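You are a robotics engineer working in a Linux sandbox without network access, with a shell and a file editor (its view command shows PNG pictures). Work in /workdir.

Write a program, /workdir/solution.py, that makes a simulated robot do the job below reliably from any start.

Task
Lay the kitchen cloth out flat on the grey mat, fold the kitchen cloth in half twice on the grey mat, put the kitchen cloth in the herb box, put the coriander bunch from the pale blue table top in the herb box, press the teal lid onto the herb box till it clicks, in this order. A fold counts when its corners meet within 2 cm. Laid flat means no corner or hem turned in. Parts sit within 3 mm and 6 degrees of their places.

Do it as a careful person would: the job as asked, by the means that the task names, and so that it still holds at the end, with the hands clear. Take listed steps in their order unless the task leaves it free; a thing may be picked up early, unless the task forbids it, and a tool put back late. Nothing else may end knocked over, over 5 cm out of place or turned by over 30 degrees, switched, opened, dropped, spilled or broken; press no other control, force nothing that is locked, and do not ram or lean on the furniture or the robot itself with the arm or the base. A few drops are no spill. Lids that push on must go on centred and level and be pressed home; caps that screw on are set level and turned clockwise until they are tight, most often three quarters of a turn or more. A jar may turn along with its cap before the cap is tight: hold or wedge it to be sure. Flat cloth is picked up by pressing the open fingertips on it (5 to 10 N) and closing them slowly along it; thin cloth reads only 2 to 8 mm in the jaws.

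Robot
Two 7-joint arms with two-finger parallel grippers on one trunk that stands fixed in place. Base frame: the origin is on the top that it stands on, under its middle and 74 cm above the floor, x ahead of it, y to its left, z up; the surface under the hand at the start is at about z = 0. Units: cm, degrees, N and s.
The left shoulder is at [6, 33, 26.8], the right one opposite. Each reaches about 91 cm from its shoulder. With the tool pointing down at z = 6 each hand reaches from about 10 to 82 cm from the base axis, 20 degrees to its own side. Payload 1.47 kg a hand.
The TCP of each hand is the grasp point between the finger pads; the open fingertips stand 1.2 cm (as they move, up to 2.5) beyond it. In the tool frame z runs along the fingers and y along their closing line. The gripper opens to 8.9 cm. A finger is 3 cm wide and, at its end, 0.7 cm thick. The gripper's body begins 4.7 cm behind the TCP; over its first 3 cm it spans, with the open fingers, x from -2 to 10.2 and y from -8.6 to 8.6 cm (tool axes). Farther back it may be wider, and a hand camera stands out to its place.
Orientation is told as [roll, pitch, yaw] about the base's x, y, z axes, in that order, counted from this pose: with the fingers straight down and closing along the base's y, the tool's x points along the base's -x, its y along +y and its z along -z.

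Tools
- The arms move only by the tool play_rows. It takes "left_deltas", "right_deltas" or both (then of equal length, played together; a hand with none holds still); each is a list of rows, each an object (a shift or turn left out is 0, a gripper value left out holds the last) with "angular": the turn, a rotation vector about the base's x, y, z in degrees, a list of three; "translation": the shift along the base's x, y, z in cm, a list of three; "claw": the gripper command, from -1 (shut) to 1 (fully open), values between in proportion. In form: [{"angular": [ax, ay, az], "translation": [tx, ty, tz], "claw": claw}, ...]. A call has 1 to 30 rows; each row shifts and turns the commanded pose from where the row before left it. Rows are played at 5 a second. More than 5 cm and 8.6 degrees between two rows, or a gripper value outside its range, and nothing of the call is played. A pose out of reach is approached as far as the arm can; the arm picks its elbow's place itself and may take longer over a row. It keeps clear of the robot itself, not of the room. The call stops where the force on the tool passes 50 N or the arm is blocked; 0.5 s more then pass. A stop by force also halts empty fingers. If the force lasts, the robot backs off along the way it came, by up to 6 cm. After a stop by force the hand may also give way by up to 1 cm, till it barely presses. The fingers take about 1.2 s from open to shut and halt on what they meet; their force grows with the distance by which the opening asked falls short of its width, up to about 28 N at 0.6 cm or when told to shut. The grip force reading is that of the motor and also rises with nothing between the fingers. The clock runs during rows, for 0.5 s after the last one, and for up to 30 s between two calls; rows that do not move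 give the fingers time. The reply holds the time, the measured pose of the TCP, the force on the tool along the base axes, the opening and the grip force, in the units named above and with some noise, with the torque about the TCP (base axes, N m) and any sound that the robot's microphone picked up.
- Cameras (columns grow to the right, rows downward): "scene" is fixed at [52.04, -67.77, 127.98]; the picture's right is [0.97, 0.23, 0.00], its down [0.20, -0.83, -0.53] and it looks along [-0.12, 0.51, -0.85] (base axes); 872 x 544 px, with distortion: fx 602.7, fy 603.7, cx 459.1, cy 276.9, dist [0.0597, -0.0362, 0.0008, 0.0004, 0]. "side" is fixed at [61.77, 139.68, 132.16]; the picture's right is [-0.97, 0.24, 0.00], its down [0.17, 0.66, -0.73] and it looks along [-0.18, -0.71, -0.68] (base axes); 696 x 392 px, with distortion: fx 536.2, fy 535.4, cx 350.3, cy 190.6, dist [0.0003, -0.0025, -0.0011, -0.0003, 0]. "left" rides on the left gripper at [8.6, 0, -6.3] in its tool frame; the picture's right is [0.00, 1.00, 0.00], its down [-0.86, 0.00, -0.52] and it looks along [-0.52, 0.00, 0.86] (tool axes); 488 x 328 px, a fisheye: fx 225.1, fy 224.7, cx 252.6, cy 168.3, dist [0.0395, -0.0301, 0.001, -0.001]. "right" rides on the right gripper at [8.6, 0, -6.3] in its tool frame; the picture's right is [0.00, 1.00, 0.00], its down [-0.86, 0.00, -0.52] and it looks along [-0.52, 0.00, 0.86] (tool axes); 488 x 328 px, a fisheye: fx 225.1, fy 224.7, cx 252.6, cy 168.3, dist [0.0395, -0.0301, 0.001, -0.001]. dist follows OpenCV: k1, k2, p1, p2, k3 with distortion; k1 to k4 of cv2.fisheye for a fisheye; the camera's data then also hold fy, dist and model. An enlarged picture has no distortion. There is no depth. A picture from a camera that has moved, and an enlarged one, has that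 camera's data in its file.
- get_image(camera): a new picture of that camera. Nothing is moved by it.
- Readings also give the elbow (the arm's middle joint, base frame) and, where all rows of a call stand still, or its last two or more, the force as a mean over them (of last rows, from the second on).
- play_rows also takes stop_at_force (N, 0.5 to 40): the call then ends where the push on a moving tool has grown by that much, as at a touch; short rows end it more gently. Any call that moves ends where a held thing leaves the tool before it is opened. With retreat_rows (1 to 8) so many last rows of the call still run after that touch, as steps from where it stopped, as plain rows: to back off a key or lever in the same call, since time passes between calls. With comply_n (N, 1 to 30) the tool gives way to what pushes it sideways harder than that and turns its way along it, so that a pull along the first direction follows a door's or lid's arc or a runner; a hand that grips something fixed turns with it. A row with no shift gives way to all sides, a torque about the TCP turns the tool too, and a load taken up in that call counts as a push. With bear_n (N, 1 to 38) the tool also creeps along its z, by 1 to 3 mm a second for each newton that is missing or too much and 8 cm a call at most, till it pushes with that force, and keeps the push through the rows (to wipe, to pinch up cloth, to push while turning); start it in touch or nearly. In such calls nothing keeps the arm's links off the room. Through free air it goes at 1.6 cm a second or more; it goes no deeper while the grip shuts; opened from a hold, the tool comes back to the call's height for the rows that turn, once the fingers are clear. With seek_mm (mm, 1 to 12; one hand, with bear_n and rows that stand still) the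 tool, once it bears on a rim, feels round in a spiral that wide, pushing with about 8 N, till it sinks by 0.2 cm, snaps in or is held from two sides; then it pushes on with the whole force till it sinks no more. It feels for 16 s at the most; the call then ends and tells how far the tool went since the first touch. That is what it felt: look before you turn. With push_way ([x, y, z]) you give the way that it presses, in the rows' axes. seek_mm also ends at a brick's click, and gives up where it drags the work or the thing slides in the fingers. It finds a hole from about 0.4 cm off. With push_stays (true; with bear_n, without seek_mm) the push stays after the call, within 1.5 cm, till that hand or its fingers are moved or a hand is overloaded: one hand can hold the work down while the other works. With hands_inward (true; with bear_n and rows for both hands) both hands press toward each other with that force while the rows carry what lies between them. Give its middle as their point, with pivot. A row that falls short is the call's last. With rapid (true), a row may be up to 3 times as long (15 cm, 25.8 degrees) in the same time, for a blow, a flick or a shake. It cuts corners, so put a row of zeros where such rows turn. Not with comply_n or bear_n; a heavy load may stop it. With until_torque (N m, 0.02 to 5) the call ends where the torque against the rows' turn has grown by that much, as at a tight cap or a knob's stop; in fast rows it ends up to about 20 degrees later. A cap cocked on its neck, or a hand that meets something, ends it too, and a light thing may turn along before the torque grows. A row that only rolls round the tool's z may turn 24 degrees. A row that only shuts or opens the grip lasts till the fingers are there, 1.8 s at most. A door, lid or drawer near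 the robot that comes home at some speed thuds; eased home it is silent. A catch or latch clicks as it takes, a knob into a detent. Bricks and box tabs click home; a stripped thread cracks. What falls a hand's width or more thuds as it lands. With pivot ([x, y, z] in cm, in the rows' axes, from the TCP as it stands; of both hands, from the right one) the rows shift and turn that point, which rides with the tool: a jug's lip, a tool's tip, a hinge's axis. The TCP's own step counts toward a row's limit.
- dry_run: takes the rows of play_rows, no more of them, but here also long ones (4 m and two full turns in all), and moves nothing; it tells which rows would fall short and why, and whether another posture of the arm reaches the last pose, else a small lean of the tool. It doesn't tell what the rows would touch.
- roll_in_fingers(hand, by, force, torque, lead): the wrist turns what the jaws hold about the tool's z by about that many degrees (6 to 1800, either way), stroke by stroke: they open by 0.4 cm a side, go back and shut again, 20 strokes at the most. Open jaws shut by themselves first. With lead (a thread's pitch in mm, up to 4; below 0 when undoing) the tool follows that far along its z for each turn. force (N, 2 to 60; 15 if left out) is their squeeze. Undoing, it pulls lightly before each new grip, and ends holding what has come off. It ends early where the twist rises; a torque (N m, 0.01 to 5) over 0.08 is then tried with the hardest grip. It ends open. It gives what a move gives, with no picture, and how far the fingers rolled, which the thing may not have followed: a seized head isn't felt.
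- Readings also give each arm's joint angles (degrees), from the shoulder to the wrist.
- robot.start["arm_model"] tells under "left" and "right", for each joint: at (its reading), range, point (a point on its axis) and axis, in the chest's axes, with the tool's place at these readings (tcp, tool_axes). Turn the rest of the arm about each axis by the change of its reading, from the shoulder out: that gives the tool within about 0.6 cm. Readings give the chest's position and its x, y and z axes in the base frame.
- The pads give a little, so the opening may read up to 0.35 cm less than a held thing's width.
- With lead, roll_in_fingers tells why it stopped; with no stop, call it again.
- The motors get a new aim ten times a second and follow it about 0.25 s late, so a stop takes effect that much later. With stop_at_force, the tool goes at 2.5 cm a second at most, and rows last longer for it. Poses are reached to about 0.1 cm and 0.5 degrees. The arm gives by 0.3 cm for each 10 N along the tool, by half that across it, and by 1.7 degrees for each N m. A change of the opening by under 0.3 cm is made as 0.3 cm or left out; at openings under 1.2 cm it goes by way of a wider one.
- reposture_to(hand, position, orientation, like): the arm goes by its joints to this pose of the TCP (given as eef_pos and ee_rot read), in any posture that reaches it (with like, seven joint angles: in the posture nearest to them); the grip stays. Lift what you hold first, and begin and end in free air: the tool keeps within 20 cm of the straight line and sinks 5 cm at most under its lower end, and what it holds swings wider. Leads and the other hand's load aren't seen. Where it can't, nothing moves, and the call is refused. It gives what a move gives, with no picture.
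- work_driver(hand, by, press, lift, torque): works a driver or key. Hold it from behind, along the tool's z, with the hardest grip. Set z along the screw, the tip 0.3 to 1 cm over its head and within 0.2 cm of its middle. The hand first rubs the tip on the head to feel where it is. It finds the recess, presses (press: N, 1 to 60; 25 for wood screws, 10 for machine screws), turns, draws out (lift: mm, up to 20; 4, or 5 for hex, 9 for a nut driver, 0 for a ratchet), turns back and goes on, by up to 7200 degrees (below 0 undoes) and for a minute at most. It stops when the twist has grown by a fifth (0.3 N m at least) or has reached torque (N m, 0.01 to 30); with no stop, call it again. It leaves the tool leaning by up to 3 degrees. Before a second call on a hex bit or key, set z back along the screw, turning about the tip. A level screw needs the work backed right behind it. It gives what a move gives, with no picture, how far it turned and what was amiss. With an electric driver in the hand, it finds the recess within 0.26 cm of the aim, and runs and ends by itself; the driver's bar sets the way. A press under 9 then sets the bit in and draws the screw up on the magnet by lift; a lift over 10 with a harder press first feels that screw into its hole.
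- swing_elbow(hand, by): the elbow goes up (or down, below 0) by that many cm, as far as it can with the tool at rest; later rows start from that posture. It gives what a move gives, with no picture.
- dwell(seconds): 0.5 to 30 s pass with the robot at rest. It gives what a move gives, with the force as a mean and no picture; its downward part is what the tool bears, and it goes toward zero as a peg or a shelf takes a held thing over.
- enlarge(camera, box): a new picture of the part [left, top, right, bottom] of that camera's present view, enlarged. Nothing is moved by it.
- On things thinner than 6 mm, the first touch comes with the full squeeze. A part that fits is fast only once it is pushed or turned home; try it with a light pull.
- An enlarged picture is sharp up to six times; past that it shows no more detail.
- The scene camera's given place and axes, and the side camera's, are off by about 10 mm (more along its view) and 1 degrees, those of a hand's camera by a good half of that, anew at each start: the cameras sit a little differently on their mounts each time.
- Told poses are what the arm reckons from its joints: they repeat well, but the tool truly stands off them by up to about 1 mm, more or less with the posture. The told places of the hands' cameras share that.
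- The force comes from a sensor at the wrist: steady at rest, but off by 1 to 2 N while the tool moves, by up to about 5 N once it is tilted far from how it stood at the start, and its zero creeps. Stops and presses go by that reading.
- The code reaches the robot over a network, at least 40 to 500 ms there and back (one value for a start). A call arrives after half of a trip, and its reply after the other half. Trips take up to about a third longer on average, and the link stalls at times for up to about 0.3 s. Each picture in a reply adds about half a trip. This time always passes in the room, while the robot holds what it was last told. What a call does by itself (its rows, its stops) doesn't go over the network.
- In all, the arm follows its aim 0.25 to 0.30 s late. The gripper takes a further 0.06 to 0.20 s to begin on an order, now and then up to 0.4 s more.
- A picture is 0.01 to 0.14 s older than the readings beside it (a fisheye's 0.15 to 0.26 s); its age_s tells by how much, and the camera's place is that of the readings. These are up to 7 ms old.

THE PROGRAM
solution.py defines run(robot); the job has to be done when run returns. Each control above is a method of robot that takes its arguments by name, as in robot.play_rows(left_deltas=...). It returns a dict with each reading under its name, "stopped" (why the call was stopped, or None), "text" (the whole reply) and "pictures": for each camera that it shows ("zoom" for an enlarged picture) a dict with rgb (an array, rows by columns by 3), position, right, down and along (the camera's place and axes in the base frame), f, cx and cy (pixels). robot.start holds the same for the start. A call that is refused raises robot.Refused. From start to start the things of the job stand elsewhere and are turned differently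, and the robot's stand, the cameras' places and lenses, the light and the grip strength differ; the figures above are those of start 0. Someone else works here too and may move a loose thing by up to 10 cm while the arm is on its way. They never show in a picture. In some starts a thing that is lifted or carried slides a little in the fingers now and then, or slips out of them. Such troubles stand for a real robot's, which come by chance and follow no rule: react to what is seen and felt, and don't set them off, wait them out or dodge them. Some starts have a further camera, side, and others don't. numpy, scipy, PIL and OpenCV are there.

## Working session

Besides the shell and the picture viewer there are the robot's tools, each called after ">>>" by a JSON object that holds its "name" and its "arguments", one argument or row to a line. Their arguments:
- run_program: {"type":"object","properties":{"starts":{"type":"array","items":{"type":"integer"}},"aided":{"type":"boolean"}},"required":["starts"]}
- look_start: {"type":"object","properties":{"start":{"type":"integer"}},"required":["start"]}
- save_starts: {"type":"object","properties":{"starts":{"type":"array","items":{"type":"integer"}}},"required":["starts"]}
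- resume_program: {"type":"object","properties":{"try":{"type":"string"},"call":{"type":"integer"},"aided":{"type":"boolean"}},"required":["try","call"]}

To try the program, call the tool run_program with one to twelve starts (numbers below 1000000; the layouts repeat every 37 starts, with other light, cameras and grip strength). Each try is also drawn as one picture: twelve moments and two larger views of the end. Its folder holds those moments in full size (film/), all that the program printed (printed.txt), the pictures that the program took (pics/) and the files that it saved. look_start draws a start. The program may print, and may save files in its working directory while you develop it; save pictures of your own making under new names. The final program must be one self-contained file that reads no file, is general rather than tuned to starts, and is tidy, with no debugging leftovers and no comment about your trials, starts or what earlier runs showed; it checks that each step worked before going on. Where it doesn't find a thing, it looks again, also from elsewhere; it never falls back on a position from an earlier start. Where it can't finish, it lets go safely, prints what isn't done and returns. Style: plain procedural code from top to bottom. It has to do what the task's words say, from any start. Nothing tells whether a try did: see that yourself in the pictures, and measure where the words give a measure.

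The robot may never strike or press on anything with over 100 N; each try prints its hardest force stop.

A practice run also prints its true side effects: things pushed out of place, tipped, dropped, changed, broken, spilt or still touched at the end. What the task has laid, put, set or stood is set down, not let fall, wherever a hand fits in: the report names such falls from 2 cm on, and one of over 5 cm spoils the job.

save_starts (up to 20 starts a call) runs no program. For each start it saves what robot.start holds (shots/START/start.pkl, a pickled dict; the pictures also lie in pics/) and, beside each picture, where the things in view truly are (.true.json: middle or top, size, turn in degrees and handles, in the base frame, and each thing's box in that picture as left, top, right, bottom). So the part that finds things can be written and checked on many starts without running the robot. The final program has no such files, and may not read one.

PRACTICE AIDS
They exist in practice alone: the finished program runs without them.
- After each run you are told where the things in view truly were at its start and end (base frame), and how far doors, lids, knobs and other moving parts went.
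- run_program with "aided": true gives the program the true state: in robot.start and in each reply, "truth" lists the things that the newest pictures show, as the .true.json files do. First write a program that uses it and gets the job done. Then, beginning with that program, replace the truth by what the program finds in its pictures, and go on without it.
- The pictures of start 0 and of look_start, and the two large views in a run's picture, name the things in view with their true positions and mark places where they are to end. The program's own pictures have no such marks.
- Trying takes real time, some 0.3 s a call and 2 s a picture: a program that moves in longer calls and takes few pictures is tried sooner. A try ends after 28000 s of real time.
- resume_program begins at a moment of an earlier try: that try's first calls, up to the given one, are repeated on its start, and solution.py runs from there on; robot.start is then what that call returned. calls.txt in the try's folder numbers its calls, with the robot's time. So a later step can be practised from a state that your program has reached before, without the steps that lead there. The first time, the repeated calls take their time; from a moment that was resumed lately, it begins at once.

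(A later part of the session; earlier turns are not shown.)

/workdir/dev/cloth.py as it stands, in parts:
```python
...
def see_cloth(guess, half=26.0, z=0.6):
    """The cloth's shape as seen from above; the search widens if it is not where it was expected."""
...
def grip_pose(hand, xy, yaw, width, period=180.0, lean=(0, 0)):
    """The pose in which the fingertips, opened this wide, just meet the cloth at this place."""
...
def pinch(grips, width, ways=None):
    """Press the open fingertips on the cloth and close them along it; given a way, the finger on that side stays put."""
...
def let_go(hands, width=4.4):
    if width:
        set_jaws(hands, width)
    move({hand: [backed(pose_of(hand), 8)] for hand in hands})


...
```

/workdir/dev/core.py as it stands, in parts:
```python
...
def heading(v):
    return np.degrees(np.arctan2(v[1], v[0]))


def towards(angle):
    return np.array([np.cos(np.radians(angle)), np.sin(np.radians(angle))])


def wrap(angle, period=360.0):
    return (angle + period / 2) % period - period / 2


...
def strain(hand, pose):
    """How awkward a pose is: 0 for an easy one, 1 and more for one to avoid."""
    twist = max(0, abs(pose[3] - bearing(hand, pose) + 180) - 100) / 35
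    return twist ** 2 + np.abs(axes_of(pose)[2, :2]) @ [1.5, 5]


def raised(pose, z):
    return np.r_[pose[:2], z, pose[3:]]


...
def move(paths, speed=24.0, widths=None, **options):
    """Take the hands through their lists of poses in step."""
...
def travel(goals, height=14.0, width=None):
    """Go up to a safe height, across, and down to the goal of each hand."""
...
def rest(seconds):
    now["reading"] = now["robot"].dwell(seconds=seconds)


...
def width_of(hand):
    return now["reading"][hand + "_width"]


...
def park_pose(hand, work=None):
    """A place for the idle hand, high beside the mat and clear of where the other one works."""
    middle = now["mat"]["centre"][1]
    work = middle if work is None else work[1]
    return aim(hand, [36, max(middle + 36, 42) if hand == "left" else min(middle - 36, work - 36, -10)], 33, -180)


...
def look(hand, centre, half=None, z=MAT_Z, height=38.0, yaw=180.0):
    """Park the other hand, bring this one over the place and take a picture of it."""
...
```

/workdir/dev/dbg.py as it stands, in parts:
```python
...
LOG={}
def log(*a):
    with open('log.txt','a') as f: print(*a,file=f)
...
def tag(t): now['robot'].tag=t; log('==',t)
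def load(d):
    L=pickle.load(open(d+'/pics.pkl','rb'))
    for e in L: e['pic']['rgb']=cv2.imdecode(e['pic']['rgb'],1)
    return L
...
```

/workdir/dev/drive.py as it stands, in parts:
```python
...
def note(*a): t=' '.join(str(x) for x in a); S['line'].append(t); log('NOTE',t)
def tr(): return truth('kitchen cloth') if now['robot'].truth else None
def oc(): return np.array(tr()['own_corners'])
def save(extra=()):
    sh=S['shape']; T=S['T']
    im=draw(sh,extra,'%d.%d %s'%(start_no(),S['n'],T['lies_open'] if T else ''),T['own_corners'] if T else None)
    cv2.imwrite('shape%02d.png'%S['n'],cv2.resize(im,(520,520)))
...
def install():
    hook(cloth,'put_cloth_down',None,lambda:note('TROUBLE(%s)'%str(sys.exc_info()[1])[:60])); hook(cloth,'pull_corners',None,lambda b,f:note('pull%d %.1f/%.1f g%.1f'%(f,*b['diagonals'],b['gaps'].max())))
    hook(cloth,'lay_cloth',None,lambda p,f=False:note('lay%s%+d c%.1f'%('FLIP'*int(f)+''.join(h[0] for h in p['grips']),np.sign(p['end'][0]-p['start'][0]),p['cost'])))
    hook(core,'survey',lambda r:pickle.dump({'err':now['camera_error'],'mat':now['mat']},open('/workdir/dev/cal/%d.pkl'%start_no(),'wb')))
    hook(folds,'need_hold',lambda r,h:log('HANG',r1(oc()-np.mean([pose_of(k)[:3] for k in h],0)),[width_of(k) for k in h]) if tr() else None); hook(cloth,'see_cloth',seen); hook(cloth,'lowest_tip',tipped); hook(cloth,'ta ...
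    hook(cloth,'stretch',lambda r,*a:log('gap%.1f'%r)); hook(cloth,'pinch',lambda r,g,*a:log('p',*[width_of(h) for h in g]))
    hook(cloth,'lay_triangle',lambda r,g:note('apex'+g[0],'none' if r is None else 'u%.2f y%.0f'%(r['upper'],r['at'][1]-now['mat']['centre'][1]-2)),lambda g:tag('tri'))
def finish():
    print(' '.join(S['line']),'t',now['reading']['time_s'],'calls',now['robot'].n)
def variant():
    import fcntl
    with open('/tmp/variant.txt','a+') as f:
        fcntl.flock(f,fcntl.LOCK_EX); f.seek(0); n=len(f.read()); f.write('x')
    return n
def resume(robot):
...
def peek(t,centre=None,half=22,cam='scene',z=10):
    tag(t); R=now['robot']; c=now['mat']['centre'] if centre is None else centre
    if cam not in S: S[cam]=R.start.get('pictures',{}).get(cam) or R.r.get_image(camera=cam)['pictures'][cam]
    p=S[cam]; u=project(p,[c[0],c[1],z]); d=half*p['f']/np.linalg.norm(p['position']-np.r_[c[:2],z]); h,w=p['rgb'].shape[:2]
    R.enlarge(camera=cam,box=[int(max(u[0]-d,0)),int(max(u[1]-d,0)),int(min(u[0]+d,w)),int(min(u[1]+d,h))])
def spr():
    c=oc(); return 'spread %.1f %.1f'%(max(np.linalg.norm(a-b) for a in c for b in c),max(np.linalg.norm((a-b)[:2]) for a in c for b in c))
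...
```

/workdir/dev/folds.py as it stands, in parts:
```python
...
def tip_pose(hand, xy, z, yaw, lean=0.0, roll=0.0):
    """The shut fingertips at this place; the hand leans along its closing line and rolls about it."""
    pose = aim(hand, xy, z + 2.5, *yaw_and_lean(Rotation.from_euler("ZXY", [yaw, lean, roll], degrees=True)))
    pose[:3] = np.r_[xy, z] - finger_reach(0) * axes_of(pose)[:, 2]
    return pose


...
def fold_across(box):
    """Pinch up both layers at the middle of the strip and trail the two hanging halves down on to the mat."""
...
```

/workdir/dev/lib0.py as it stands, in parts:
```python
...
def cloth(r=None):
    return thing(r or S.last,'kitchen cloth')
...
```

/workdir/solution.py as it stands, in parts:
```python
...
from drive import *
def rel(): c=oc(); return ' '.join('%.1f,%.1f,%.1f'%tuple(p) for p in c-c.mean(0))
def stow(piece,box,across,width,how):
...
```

View /tmp/m.png

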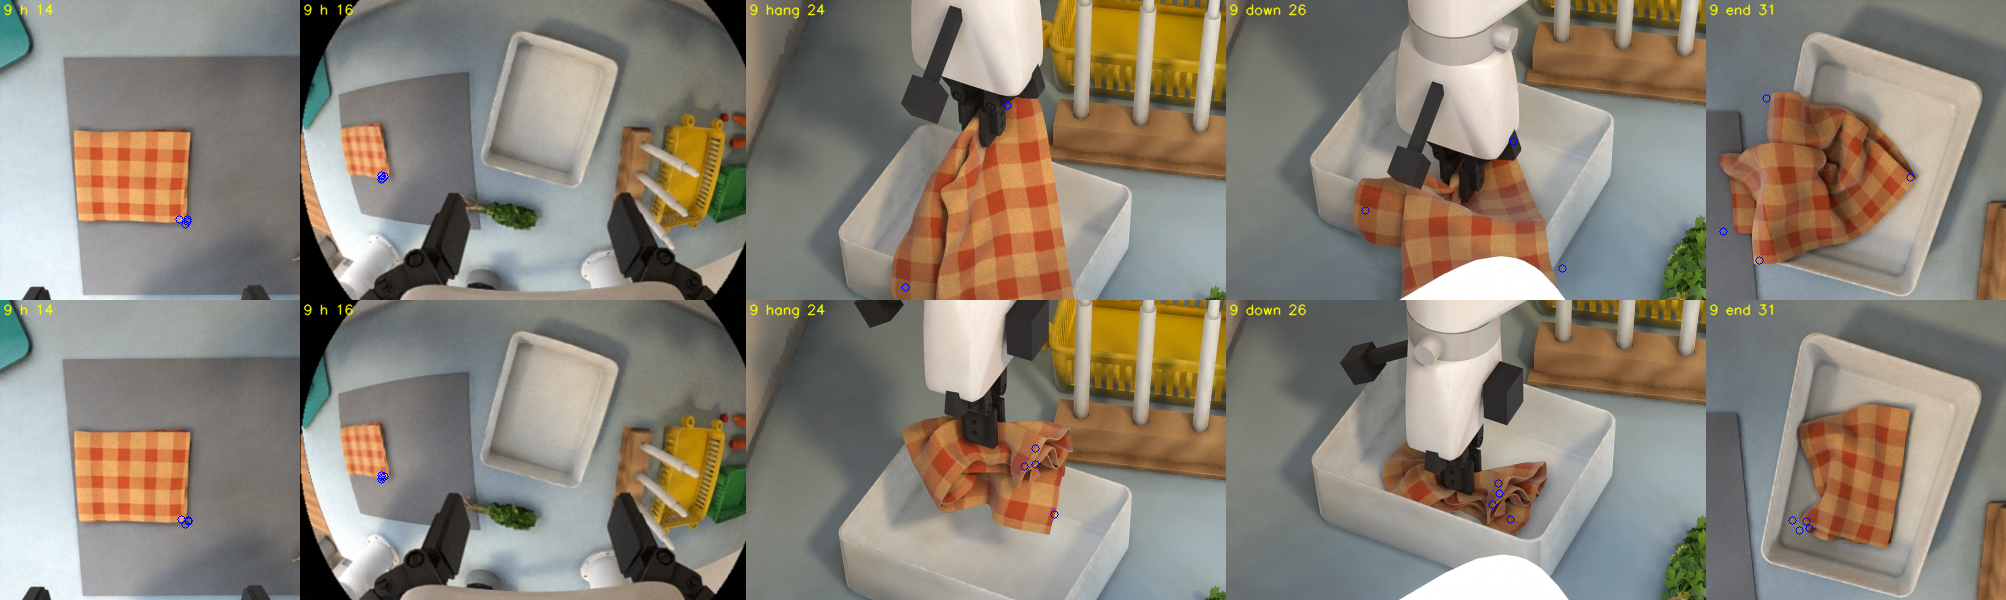

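```bash
cd /workdir/dev; cat > e_stow.py <<'E'
import sys; sys.path.insert(0,'/workdir/dev')
from drive import *
def rel(): c=oc(); return ' '.join('%.1f,%.1f,%.1f'%tuple(p) for p in c-c.mean(0))
def stow(piece,box,end,width,opening):
    hand='right'
    inward=-end*towards(90+wrap(piece['angle']-90,180))
    place=piece['centre']+(width-0.7-piece['size'][0]/2)*inward
    if end<0: place=place-3.5*towards(wrap(piece['angle']-90,180))
    hang=16.5-width+1.5
    plans=[]
    for turn,flip in itertools.product((90,-90),(0,180)):
        way=towards(box['angle']+flip); side=(end<0)*3*towards(heading(way)+90)
        grip=grip_pose(hand,place,heading(inward)+turn,width,360)
        last=hang-9.0
        path=[tip_pose(hand,box['centre']+side-run*way,z,heading(way)+turn) for run,z in ((-13,hang+7.5),(-11,hang+3),(-5,9.5),(last-3,6),(last,1.6))]
        plans.append((strain(hand,grip)+strain(hand,path[-1])+abs(grip[3]-path[0][3])/400,grip,path,way))
    _,grip,path,way=min(plans,key=lambda p:p[0])
    travel({'left':park_pose('left')})
    cloth.pinch({hand:grip},width,{hand:inward}); note('w',width_of(hand))
    move({hand:[raised(grip,23),raised(path[0],23),path[0]]},speed=14); rest(1); note('w',width_of(hand),spr(),'z%.1f'%(oc()[:,2].mean()-path[0][2]+2.5)); peek('hang',box['centre'],17,z=10)
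    move({hand:path[1:]},speed=8); note(spr()); peek('down',box['centre'],14,z=3)
    move({hand:[path[-1]-[*(opening/2*way),1.0,0,0,0]]},speed=2.5,widths={hand:opening}); note(spr())
    let_go([hand],None)
V=[(1,8.9,6.0),(1,5.5,3.5),(-1,5.5,3.0),(-1,8.9,5.0)]
def run(robot):
    m=resume(robot); LOG['cap']=45; v=V[variant()%len(V)]; note(v)
    try:
        sh=cloth.see_cloth(m); folds.fold_across(sh['box']); sh=cloth.see_cloth(m+[2,8],17); note(spr())
        box={'centre':np.array([46.3,-16.2]),'angle':164}; stow(sh['box'],box,*v); tag('end'); look('right',box['centre'],14,2); note(spr(),rel(),tr()['top_z'],tr()['lies_open'])
    except Cap: note('CAP')
    except Exception as e: note('EXC',repr(e)[:90]); log(traceback.format_exc())
    finish()
E
rm -f /tmp/variant.txt; cp e_stow.py ../solution.py
```

```text
(no output)
```

>>> {"name": "resume_program", "arguments": {
  "try": "134_start9",
  "call": 101,
  "aided": true
}}

```text
start 9: the program ran to its end; ended at 277 s after 31 calls; force stops 0; side effects: none; picture: runs/143_start9/film.png
truly, at the start (base frame, cm): kitchen cloth middle [25.0, 53.6, 1.9], its own corners [[19.8, 44.8, 0.2], [29.0, 45.3, 0.1], [27.1, 59.6, 0.1], [12.7, 56.3, 1.7]], 26% lying open; grey mat top [36.4, 18.0, 0.3], turned -90.0 degrees; herb box top [46.3, -16.2, 0.4], turned 164.0 degrees; coriander bunch middle [25.2, -6.4, 1.7], turned 72.0 degrees; herb box middle [46.3, -16.2, 3.5], turned 164.0 degrees; herb box lid middle [58.2, 55.1, 1.8], turned 113.0 degrees; rack post middle [40.4, -35.0, 10.1], turned -90.0 degrees; rack post middle [34.4, -35.0, 10.1], turned -90.0 degrees
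truly, at the end (base frame, cm): kitchen cloth middle [47.5, -16.8, 1.3], its own corners [[52.1, -24.5, 1.4], [52.4, -24.3, 1.4], [52.8, -24.3, 0.7], [52.3, -24.0, 0.5]], 21% lying open; grey mat top [36.4, 18.0, 0.3], turned -90.0 degrees; herb box top [46.3, -16.2, 0.4], turned 164.0 degrees; coriander bunch middle [24.9, -6.6, 1.7], turned 74.0 degrees; herb box middle [46.3, -16.2, 3.5], turned 164.0 degrees; herb box lid middle [58.2, 55.1, 1.8], turned 113.0 degrees; rack post middle [40.4, -35.0, 10.1], turned -90.0 degrees; rack post middle [34.4, -35.0, 10.1], turned -90.0 degrees; rack post middle [28.4, -35.0, 10.1], turned -90.0 degrees; rack post middle [22.4, -35.0, 10.1], turned -90.0 degrees; post holder middle [31.4, -35.0, 1.8], turned -90.0 degrees; yellow basket middle [33.4, -49.5, 3.1], turned 0.0 degrees
(1, 8.9, 6.0) [0.52] [0.27] spread 1.4 1.1 w 2.48 w 0.63 spread 2.6 2.3 z-10.4 spread 1.1 0.8 spread 1.0 0.7 spread 1.0 0.7 -0.3,-0.2,0.4 -0.0,-0.0,0.4 0.4,-0.0,-0.3 -0.1,0.3,-0.5 4.1 0.21 t 277.0 calls 28
```

>>> {"name": "resume_program", "arguments": {
  "try": "134_start9",
  "call": 101,
  "aided": true
}}

```text
start 9: the program ran to its end; ended at 280 s after 31 calls; force stops 0; side effects: none; picture: runs/144_start9/film.png
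truly, at the start (base frame, cm): kitchen cloth middle [25.0, 53.6, 1.9], its own corners [[19.8, 44.8, 0.2], [29.0, 45.3, 0.1], [27.1, 59.6, 0.1], [12.7, 56.3, 1.7]], 26% lying open; grey mat top [36.4, 18.0, 0.3], turned -90.0 degrees; herb box top [46.3, -16.2, 0.4], turned 164.0 degrees; coriander bunch middle [25.2, -6.4, 1.7], turned 72.0 degrees; herb box middle [46.3, -16.2, 3.5], turned 164.0 degrees; herb box lid middle [58.2, 55.1, 1.8], turned 113.0 degrees; rack post middle [40.4, -35.0, 10.1], turned -90.0 degrees; rack post middle [34.4, -35.0, 10.1], turned -90.0 degrees
truly, at the end (base frame, cm): kitchen cloth middle [38.0, 29.1, 0.7], its own corners [[31.8, 21.6, 1.3], [32.1, 21.2, 1.4], [32.3, 21.1, 0.6], [32.3, 22.2, 0.4]], 28% lying open; grey mat top [36.4, 18.0, 0.3], turned -90.0 degrees; herb box top [46.3, -16.2, 0.4], turned 164.0 degrees; coriander bunch middle [24.9, -6.6, 1.7], turned 74.0 degrees; herb box middle [46.3, -16.2, 3.5], turned 164.0 degrees; herb box lid middle [58.2, 55.1, 1.8], turned 113.0 degrees; rack post middle [40.4, -35.0, 10.1], turned -90.0 degrees; rack post middle [34.4, -35.0, 10.1], turned -90.0 degrees; rack post middle [28.4, -35.0, 10.1], turned -90.0 degrees; rack post middle [22.4, -35.0, 10.1], turned -90.0 degrees; post holder middle [31.4, -35.0, 1.8], turned -90.0 degrees; yellow basket middle [33.4, -49.5, 3.1], turned 0.0 degrees
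(1, 5.5, 3.5) [0.52] [0.28] spread 1.4 1.2 w 0.36 w 0.0 spread 1.4 1.1 z-19.1 spread 1.4 1.1 spread 1.4 1.1 spread 1.4 1.1 -0.3,0.1,0.4 -0.0,-0.3,0.5 0.2,-0.4,-0.3 0.2,0.7,-0.5 1.8 0.28 t 280.0 calls 28
```

>>> {"name": "resume_program", "arguments": {
  "try": "134_start9",
  "call": 101,
  "aided": true
}}

```text
start 9: the program ran to its end; ended at 278 s after 31 calls; force stops 0; side effects: none; picture: runs/145_start9/film.png
truly, at the start (base frame, cm): kitchen cloth middle [25.0, 53.6, 1.9], its own corners [[19.8, 44.8, 0.2], [29.0, 45.3, 0.1], [27.1, 59.6, 0.1], [12.7, 56.3, 1.7]], 26% lying open; grey mat top [36.4, 18.0, 0.3], turned -90.0 degrees; herb box top [46.3, -16.2, 0.4], turned 164.0 degrees; coriander bunch middle [25.2, -6.4, 1.7], turned 72.0 degrees; herb box middle [46.3, -16.2, 3.5], turned 164.0 degrees; herb box lid middle [58.2, 55.1, 1.8], turned 113.0 degrees; rack post middle [40.4, -35.0, 10.1], turned -90.0 degrees; rack post middle [34.4, -35.0, 10.1], turned -90.0 degrees
truly, at the end (base frame, cm): kitchen cloth middle [44.5, -16.2, 1.4], its own corners [[49.9, -25.1, 2.3], [51.8, -24.1, 1.2], [50.9, -23.1, 0.5], [34.6, -19.8, 1.5]], 28% lying open; grey mat top [36.4, 18.0, 0.3], turned -90.0 degrees; herb box top [46.3, -16.2, 0.4], turned 164.0 degrees; coriander bunch middle [24.9, -6.6, 1.7], turned 74.0 degrees; herb box middle [46.3, -16.2, 3.5], turned 164.0 degrees; herb box lid middle [58.2, 55.1, 1.8], turned 113.0 degrees; rack post middle [40.4, -35.0, 10.1], turned -90.0 degrees; rack post middle [34.4, -35.0, 10.1], turned -90.0 degrees; rack post middle [28.4, -35.0, 10.1], turned -90.0 degrees; rack post middle [22.4, -35.0, 10.1], turned -90.0 degrees; post holder middle [31.4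, -35.0, 1.8], turned -90.0 degrees; yellow basket middle [33.4, -49.5, 3.1], turned 0.0 degrees
(-1, 5.5, 3.0) [0.52] [0.28] spread 2.2 2.1 w 0.63 w 0.4 spread 19.0 2.6 z-4.2 spread 15.2 15.2 spread 17.7 17.7 spread 17.7 17.7 3.1,-2.1,0.9 5.0,-1.1,-0.2 4.1,-0.1,-0.9 -12.2,3.2,0.1 5.1 0.28 t 278.3 calls 28
```

```bash
cd /workdir; python3 dev/show.py 143+144+145 hang,down,end 3 330
```

```text
(no output)
```

View /tmp/m.png

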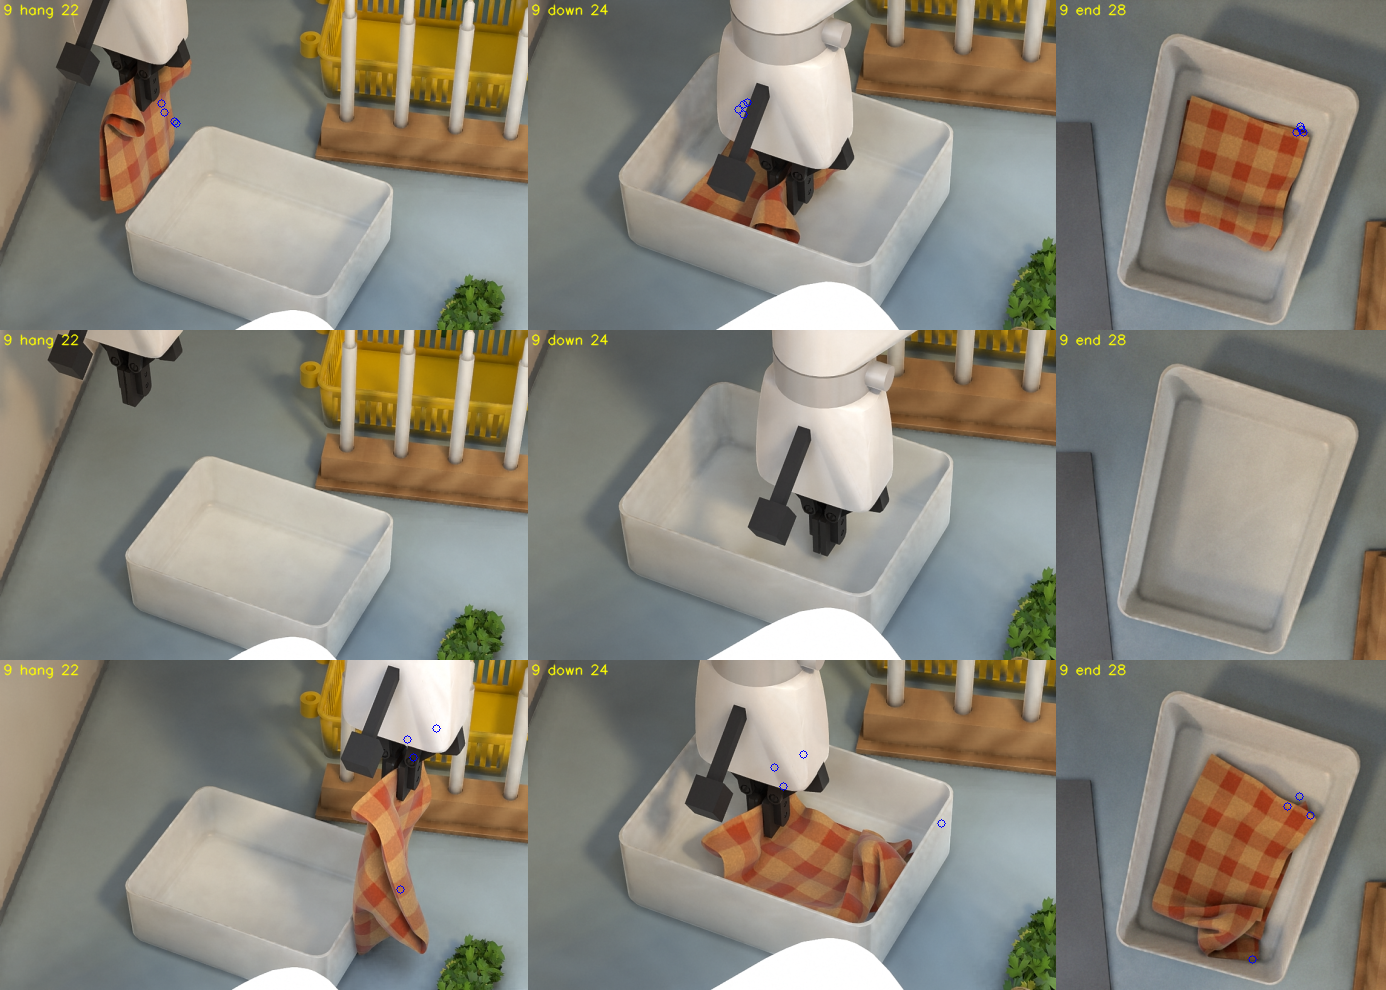

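```bash
cd /workdir; cat > dev/moved.py <<'E'
import sys,glob,pickle,numpy as np,os
for d in sorted(sum([glob.glob(f'/workdir/runs/{q}_start*') for q in sys.argv[1].split('+')],[])):
    if not os.path.exists(d+'/pics.pkl'): continue
    last={}
    for e in pickle.load(open(d+'/pics.pkl','rb')):
        for t in e['truth'] or []:
            if t['name'] in('herb box','herb box lid','coriander bunch') and 'centre' in t:
                c=np.array(t['centre']); o=last.get(t['name'])
                if o is not None and np.linalg.norm(c[:2]-o[0][:2])>1.5 and np.linalg.norm(c[:2]-o[0][:2])<11: print(d.split('/')[-1],t['name'],o[1],'->',e['n'],o[0],c,e['tag'])
                last[t['name']]=(c,e['n'])
E
python3 dev/moved.py 134+128+127+126 | head -30
```

```text
126_start37 coriander bunch 30 -> 36 [ 46.1 -27.3  15.5] [ 43.4 -26.9   5.3] bunch
126_start37 coriander bunch 42 -> 48 [ 43.4 -26.9   5.3] [ 46.4 -28.8  18.2] bunch
126_start40 coriander bunch 30 -> 36 [ 46.3 -25.8  14.8] [ 46.2 -22.5   5.2] bunch
126_start40 coriander bunch 81 -> 87 [ 46.2 -22.5   5.2] [ 46.6 -24.2  19. ] bunch
126_start44 coriander bunch 53 -> 59 [ 51.2 -16.3  14.3] [ 50.2 -17.7   2.1] bunch
126_start52 coriander bunch 30 -> 36 [47.8  2.8 16.4] [47.6  8.2  5.4] bunch
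126_start56 coriander bunch 30 -> 36 [ 43.  -35.7  14.8] [ 42.8 -30.9   5.4] bunch
126_start60 coriander bunch 55 -> 61 [ 37.9 -17.   14.7] [ 38.1 -12.5   5.4] bunch
126_start60 coriander bunch 84 -> 90 [ 38.1 -12.5   5.4] [ 37.4 -16.6  19.2] bunch
126_start60 coriander bunch 90 -> 96 [ 37.4 -16.6  19.2] [ 37.5 -13.3   5.2] bunch
126_start60 coriander bunch 102 -> 108 [ 37.5 -13.3   5.2] [ 37.2 -16.5  19.6] bunch
126_start60 coriander bunch 108 -> 114 [ 37.2 -16.5  19.6] [ 37.6 -14.3   5. ] bunch
126_start60 coriander bunch 120 -> 126 [ 37.6 -14.3   5. ] [ 37.7 -16.7  16.4] bunch
126_start71 coriander bunch 30 -> 36 [ 44.3 -22.9  14.1] [ 48. -22.   5.] bunch
126_start71 coriander bunch 68 -> 74 [ 48. -22.   5.] [ 44.8 -22.7  19.1] bunch
126_start71 coriander bunch 74 -> 80 [ 44.8 -22.7  19.1] [ 46.8 -23.3   2.1] bunch
127_start44 herb box lid 62 -> 69 [36.5 18.   2.1] [38.8 13.1  2.1] lid
134_start2 herb box 126 -> 141 [ 40.3 -17.1   3.5] [ 46.1 -17.9   3.5] tri
134_start4 coriander bunch 144 -> 154 [ 10.6 -13.5   1.7] [13.7 -4.8  1.7] bunch
134_start4 herb box lid 177 -> 184 [54.4 41.9  1.8] [48.2 39.8  1.8] lid
```

```bash
cd /workdir; awk '/^126 /{p=1} /^142 /{p=0} p' runs/134_start2/log.txt | grep -v "cloth \[\|HANG" | cut -c1-120 | head -50; awk '/^177 /{p=1} /^185 /{p=0} p' runs/134_start4/log.txt | grep -v "cloth \[\|HANG" | cut -c1-150 | head -40
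```

```text
126 enlarge w612 left tri
SEEN 2 area 704 [30.8, 22.7] gaps [0.6, 1.5, 1.1, 1.0] diag [38.1, 38.5] [35.7, 15.6] 83.4 (0.85, 2.8, [[45.2, -1.6, 0.4
NOTE [0.85]
NOTE laylr+1 c0.0
127 play_rows w615 t280.1 
     l n9 [44.0, 27.3, 5.7] [0, 0, 134] F[0.4, 0.2, 0.7] w6.48 g0.2 q[-55, 6, 62, 146, -9, 31, -31] e55.7
     r n9 [42.2, 2.3, 5.7] [0, 0, -146] F[-0.3, -0.3, -0.4] w6.48 g0.0 q[27, 22, 18, 119, -11, 40, 18] e51.98
128 play_rows w617 t281.4 
     l n3 [44.0, 27.3, 2.4] [0, 0, 135] F[-1.5, 1.4, 8.0] w6.53 g1.3 q[-46, 14, 51, 146, -26, 27, -18] e54.31
     r n3 [42.3, 2.3, 2.4] [0, 0, -146] F[-0.4, -1.4, 3.8] w6.53 g0.6 q[28, 26, 17, 120, -13, 35, 20] e50.81
129 play_rows w619 t282.4 bear_n=10
     l n2 [44.1, 27.4, 2.4] [0, 0, 135] F[-2.1, 1.0, 10.6] w6.56 g3.1 q[-46, 15, 51, 146, -26, 27, -18] e54.3
     r n2 [42.4, 2.4, 2.4] [0, 0, -146] F[-2.3, -2.0, 9.3] w6.59 g2.2 q[28, 27, 17, 120, -13, 35, 20] e50.79
130 play_rows w624 t284.5 bear_n=10
     l n7 [42.0, 25.0, 2.9] [-1, 0, 135] F[0.1, 0.6, 12.9] w0.35 g4.3 q[-46, 10, 56, 150, -21, 26, -17] e55.09
     r n7 [40.8, 5.1, 2.9] [0, 1, -146] F[1.2, -2.0, 10.6] w0.64 g2.8 q[31, 27, 17, 118, -14, 36, 24] e50.59
p 0.35 0.64
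131 play_rows w633 t287.9 
     l n13 [17.0, 28.0, 26.5] [1, 0, 138] F[0.2, 0.1, 0.4] w0.35 g4.6 q[-18, -85, 16, 158, 17, 107, -54] e34.39
     r n13 [16.9, 8.3, 26.3] [0, -1, -142] F[-0.1, -0.4, -0.6] w0.29 g6.4 q[39, -11, 33, 121, 7, 69, 32] e56.4
132 play_rows w636 t289.0 
     l n2 [17.2, 28.6, 27.1] [0, 0, 138] F[0.0, -0.2, 0.3] w0.35 g4.3 q[-18, -84, 16, 157, 16, 106, -54] e34.79
     r n2 [17.3, 8.0, 26.9] [0, 0, -142] F[-0.1, -0.4, -0.7] w0.29 g6.6 q[39, -12, 33, 121, 7, 69, 31] e56.39
133 play_rows w638 t289.8 
     l n1 [17.3, 28.9, 27.0] [0, 0, 138] F[0.5, -0.9, -0.1] w0.35 g5.2 q[-18, -84, 15, 157, 16, 106, -54] e35.0
     r n1 [17.2, 7.5, 27.0] [0, 0, -142] F[-0.2, 0.4, -0.6] w0.29 g6.4 q[39, -13, 33, 121, 7, 70, 30] e56.41
gap20.9
134 play_rows w648 t293.4 
     l n14 [45.4, 27.2, 3.0] [0, 0, 138] F[0.7, 0.5, 1.2] w0.35 g4.3 q[-44, 16, 50, 143, -25, 30, -16] e54.11
     r n14 [45.6, 9.3, 3.0] [0, 0, -143] F[0.1, -0.6, 0.0] w0.29 g6.6 q[31, 37, 18, 101, -16, 44, 20] e47.01
135 play_rows w651 t294.5 bear_n=8
     l n2 [45.4, 27.2, 3.0] [0, 0, 138] F[-1.6, 0.4, 7.7] w0.35 g4.6 q[-44, 16, 50, 143, -25, 30, -16] e54.11
     r n2 [45.7, 9.4, 2.9] [0, 0, -143] F[-1.0, -2.5, 7.7] w0.29 g6.6 q[31, 38, 18, 101, -16, 44, 20] e47.01
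136 play_rows w657 t297.6 bear_n=10
     l n10 [49.0, 31.0, 2.1] [0, 0, 138] F[-2.3, -1.4, 10.9] w7.52 g4.7 q[-44, 22, 44, 136, -29, 31, -18] e52.5
     r n10 [48.8, 5.6, 2.1] [-1, 0, -142] F[-2.5, 1.5, 9.8] w7.65 g3.2 q[26, 38, 18, 102, -15, 42, 14] e46.89
137 play_rows w661 t299.0 
     l n1 [49.1, 31.0, 2.1] [0, 0, 138] F[0.4, 0.0, 7.7] w7.55 g2.6 q[-43, 22, 44, 136, -30, 31, -18] e52.59
     r n1 [48.8, 5.6, 2.1] [-1, 0, -142] F[-2.5, 1.4, 9.6] w7.65 g3.6 q[26, 38, 18, 102, -15, 42, 14] e46.89
138 play_rows w663 t300.3 
     l n2 [48.9, 31.1, 9.7] [0, 0, 138] F[0.3, 0.1, 0.4] w7.49 g0.2 q[-53, 8, 56, 135, -10, 41, -32] e55.42
     r n2 [48.8, 5.1, 9.4] [0, 0, -143] F[-0.2, -0.3, -0.4] w7.49 g0.0 q[25, 30, 19, 101, -12, 51, 12] e49.78
     STOP stopped in row 2 (left hand): the held thing left the tool; the commanded pose is now the measured one
139 play_rows w663 t301.1 
     l n1 [49.0, 31.1, 10.1] [0, 0, 138] F[0.0, 0.1, 0.3] w7.49 g0.0 q[-54, 7, 56, 136, -9, 41, -33] e55.52
     r n1 [48.8, 5.5, 10.1] [-1, 0, -143] F[-0.1, -0.4, -0.7] w7.49 g0.1 q[25, 29, 20, 101, -11, 52, 12] e49.9
140 play_rows w665 t304.1 
     l n8 [29.6, 18.2, 29.7] [0, 15, 180] F[0.1, -1.0, 0.3] w8.88 g0.0 q[-25, -73, 37, 147, 37, 85, -6] e39.51
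     r n8 [36.0, -17.8, 33.0] [0, 0, -180] F[0.0, -0.4, -0.6] w8.88 g0.0 q[12, -28, 11, 126, 5, 82, 21] e54.99
141 enlarge w667 left tri
177 get_image w725 left lid
FIND herb box lid {'centre': array([54.32448854, 41.94291174]), 'z': np.float64(0.8240827173800125), 'angle': np.float64(13.375572991395975), 'lean': 
178 play_rows w727 t380.8 
     l n4 [54.3, 42.0, 6.8] [0, 0, -166] F[-0.4, -0.5, 0.2] w5.0 g0.0 q[-19, 18, 9, 123, -4, 39, 6] e53.09
179 play_rows w730 t383.2 stop_at_force=3
     l n2 [54.4, 42.0, 3.3] [0, 0, -166] F[-0.2, -0.1, 1.0] w5.0 g0.1 q[-18, 22, 8, 124, -5, 34, 7] e51.89
     STOP stopped in row 2 (left hand): the force on the tool changed by as much as was asked; the commanded pose now lies on the row's line, as far a
180 play_rows w730 t384.1 
     l n1 [54.3, 42.0, 4.1] [0, 0, -166] F[-0.4, -0.5, 0.1] w5.0 g0.0 q[-18, 21, 8, 124, -5, 35, 6] e52.2
181 play_rows w731 t385.8 
     l n1 [54.4, 42.0, 4.1] [0, 0, -167] F[-0.5, -0.5, 0.1] w0.0 g16.9 q[-18, 21, 8, 124, -5, 35, 7] e52.2
NOTE TROUBLE(a thing is not in the fingers)
182 play_rows w733 t387.9 
     l n7 [54.3, 42.0, 19.0] [0, 0, -167] F[-0.3, -0.1, 0.0] w0.0 g17.0 q[-19, 6, 9, 116, -1, 58, 4] e55.4
183 play_rows w736 t391.0 
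     l n8 [47.8, 41.8, 29.7] [0, 15, -180] F[-0.3, -0.2, 0.0] w8.88 g0.2 q[-19, -21, 4, 131, 6, 56, -17] e56.02
     r n8 [36.0, -28.0, 33.0] [0, 0, -180] F[0.1, -0.2, 0.2] w8.84 g0.1 q[29, -36, -14, 131, -8, 84, 18] e53.61
184 get_image w737 left lid
FIND herb box lid {'centre': array([48.16167834, 39.85868261]), 'z': np.float64(0.6414294554206211), 'angle': np.float64(13.099251586371288), 'lean': 
```

```bash
cd /workdir; for r in 141 142 143 144 145; do grep -h "^SEEN" runs/${r}_start9/log.txt | cut -c1-260; done; grep -h "HANG\|^p " runs/14[45]_start9/log.txt | cut -c1-150; python3 - <<'E'
import cv2,numpy as np
cv2.imwrite('/tmp/m.png',np.hstack([cv2.imread(f'/workdir/runs/{r}_start9/shape02.png') for r in (143,144,145)]))
E
```

```text
SEEN 1 area 424 [32.6, 12.8] gaps [0.4, 0.5, 0.1, 0.1] diag [34.8, 35.3] [40.1, 17.9] 90.4 (0.52, 1.0, [[34.4, 1.5, 1.0], [34.2, 1.6, 0.9], [33.9, 34.2, 0.4], [34.1, 33.4, 0.6]])
SEEN 2 area 224 [16.9, 13.1] gaps [0.3, 0.5, 0.5, 0.2] diag [21.5, 21.2] [38.3, 28.5] 90.0 (0.27, 1.9, [[31.8, 20.8, 1.4], [32.2, 20.4, 1.4], [32.4, 20.3, 0.6], [32.4, 21.5, 0.4]])
SEEN 1 area 424 [32.6, 12.8] gaps [0.4, 0.5, 0.1, 0.1] diag [34.8, 35.3] [40.1, 17.9] 90.4 (0.52, 1.0, [[34.4, 1.5, 1.0], [34.2, 1.6, 0.9], [33.9, 34.2, 0.4], [34.1, 33.4, 0.6]])
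SEEN 2 area 223 [16.8, 13.1] gaps [0.3, 0.5, 0.5, 0.2] diag [21.5, 21.1] [38.4, 28.5] 90.4 (0.28, 1.8, [[31.9, 20.7, 1.3], [32.3, 20.3, 1.4], [32.4, 20.2, 0.6], [32.4, 21.3, 0.4]])
SEEN 1 area 424 [32.6, 12.8] gaps [0.4, 0.5, 0.1, 0.1] diag [34.8, 35.3] [40.1, 17.9] 90.4 (0.52, 1.0, [[34.4, 1.5, 1.0], [34.2, 1.6, 0.9], [33.9, 34.2, 0.4], [34.1, 33.4, 0.6]])
SEEN 2 area 223 [16.9, 13.0] gaps [0.4, 0.5, 0.4, 0.2] diag [21.5, 21.2] [38.3, 28.4] 89.7 (0.27, 1.9, [[31.8, 20.8, 1.4], [32.1, 20.4, 1.4], [32.3, 20.3, 0.6], [32.3, 21.4, 0.4]])
SEEN 1 area 424 [32.6, 12.8] gaps [0.4, 0.5, 0.1, 0.1] diag [34.8, 35.3] [40.1, 17.9] 90.4 (0.52, 1.0, [[34.4, 1.5, 1.0], [34.2, 1.6, 0.9], [33.9, 34.2, 0.4], [34.1, 33.4, 0.6]])
SEEN 2 area 223 [16.8, 13.1] gaps [0.4, 0.4, 0.5, 0.2] diag [21.5, 21.1] [38.3, 28.4] 90.5 (0.28, 1.8, [[31.9, 20.7, 1.3], [32.2, 20.3, 1.4], [32.5, 20.1, 0.6], [32.4, 21.3, 0.4]])
SEEN 1 area 424 [32.6, 12.8] gaps [0.4, 0.5, 0.1, 0.1] diag [34.8, 35.3] [40.1, 17.9] 90.4 (0.52, 1.0, [[34.4, 1.5, 1.0], [34.2, 1.6, 0.9], [33.9, 34.2, 0.4], [34.1, 33.4, 0.6]])
SEEN 2 area 232 [17.2, 13.5] gaps [0.4, 0.6, 2.0, 0.2] diag [22.3, 21.5] [38.6, 28.0] 93.1 (0.28, 2.5, [[31.7, 20.6, 1.0], [32.3, 19.5, 1.3], [33.5, 19.9, 0.4], [33.3, 21.3, 0.4]])
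HANG [[-5.8, -12.2, -1.7], [-6.0, -12.2, -1.8], [-5.9, 12.3, -2.5], [-5.8, 11.5, -2.3]] [0.49]
p 0.49
HANG [[-6.5, -2.4, -14.2], [-6.1, -2.0, -14.6], [-6.0, -0.8, -14.9], [-5.7, -0.5, -14.3]] [0.43]
HANG [[-6.5, -10.5, -1.7], [-6.2, -10.9, -1.6], [-6.0, -11.1, -2.4], [-6.0, -10.0, -2.6]] [0.36]
p 0.36
HANG [[-6.4, -11.9, -2.2], [-5.6, -12.8, -1.8], [-5.6, 12.5, -2.6], [-5.5, 11.7, -2.4]] [0.49]
p 0.49
HANG [[-6.4, -1.5, -14.0], [-6.0, -1.8, -15.3], [-5.0, -0.5, -15.2], [-4.8, -0.3, -14.5]] [0.33]
HANG [[-3.9, 0.8, -0.2], [-1.7, -1.7, -1.3], [-2.2, -0.4, -2.5], [-2.4, -1.6, -2.7]] [0.63]
p 0.63
```

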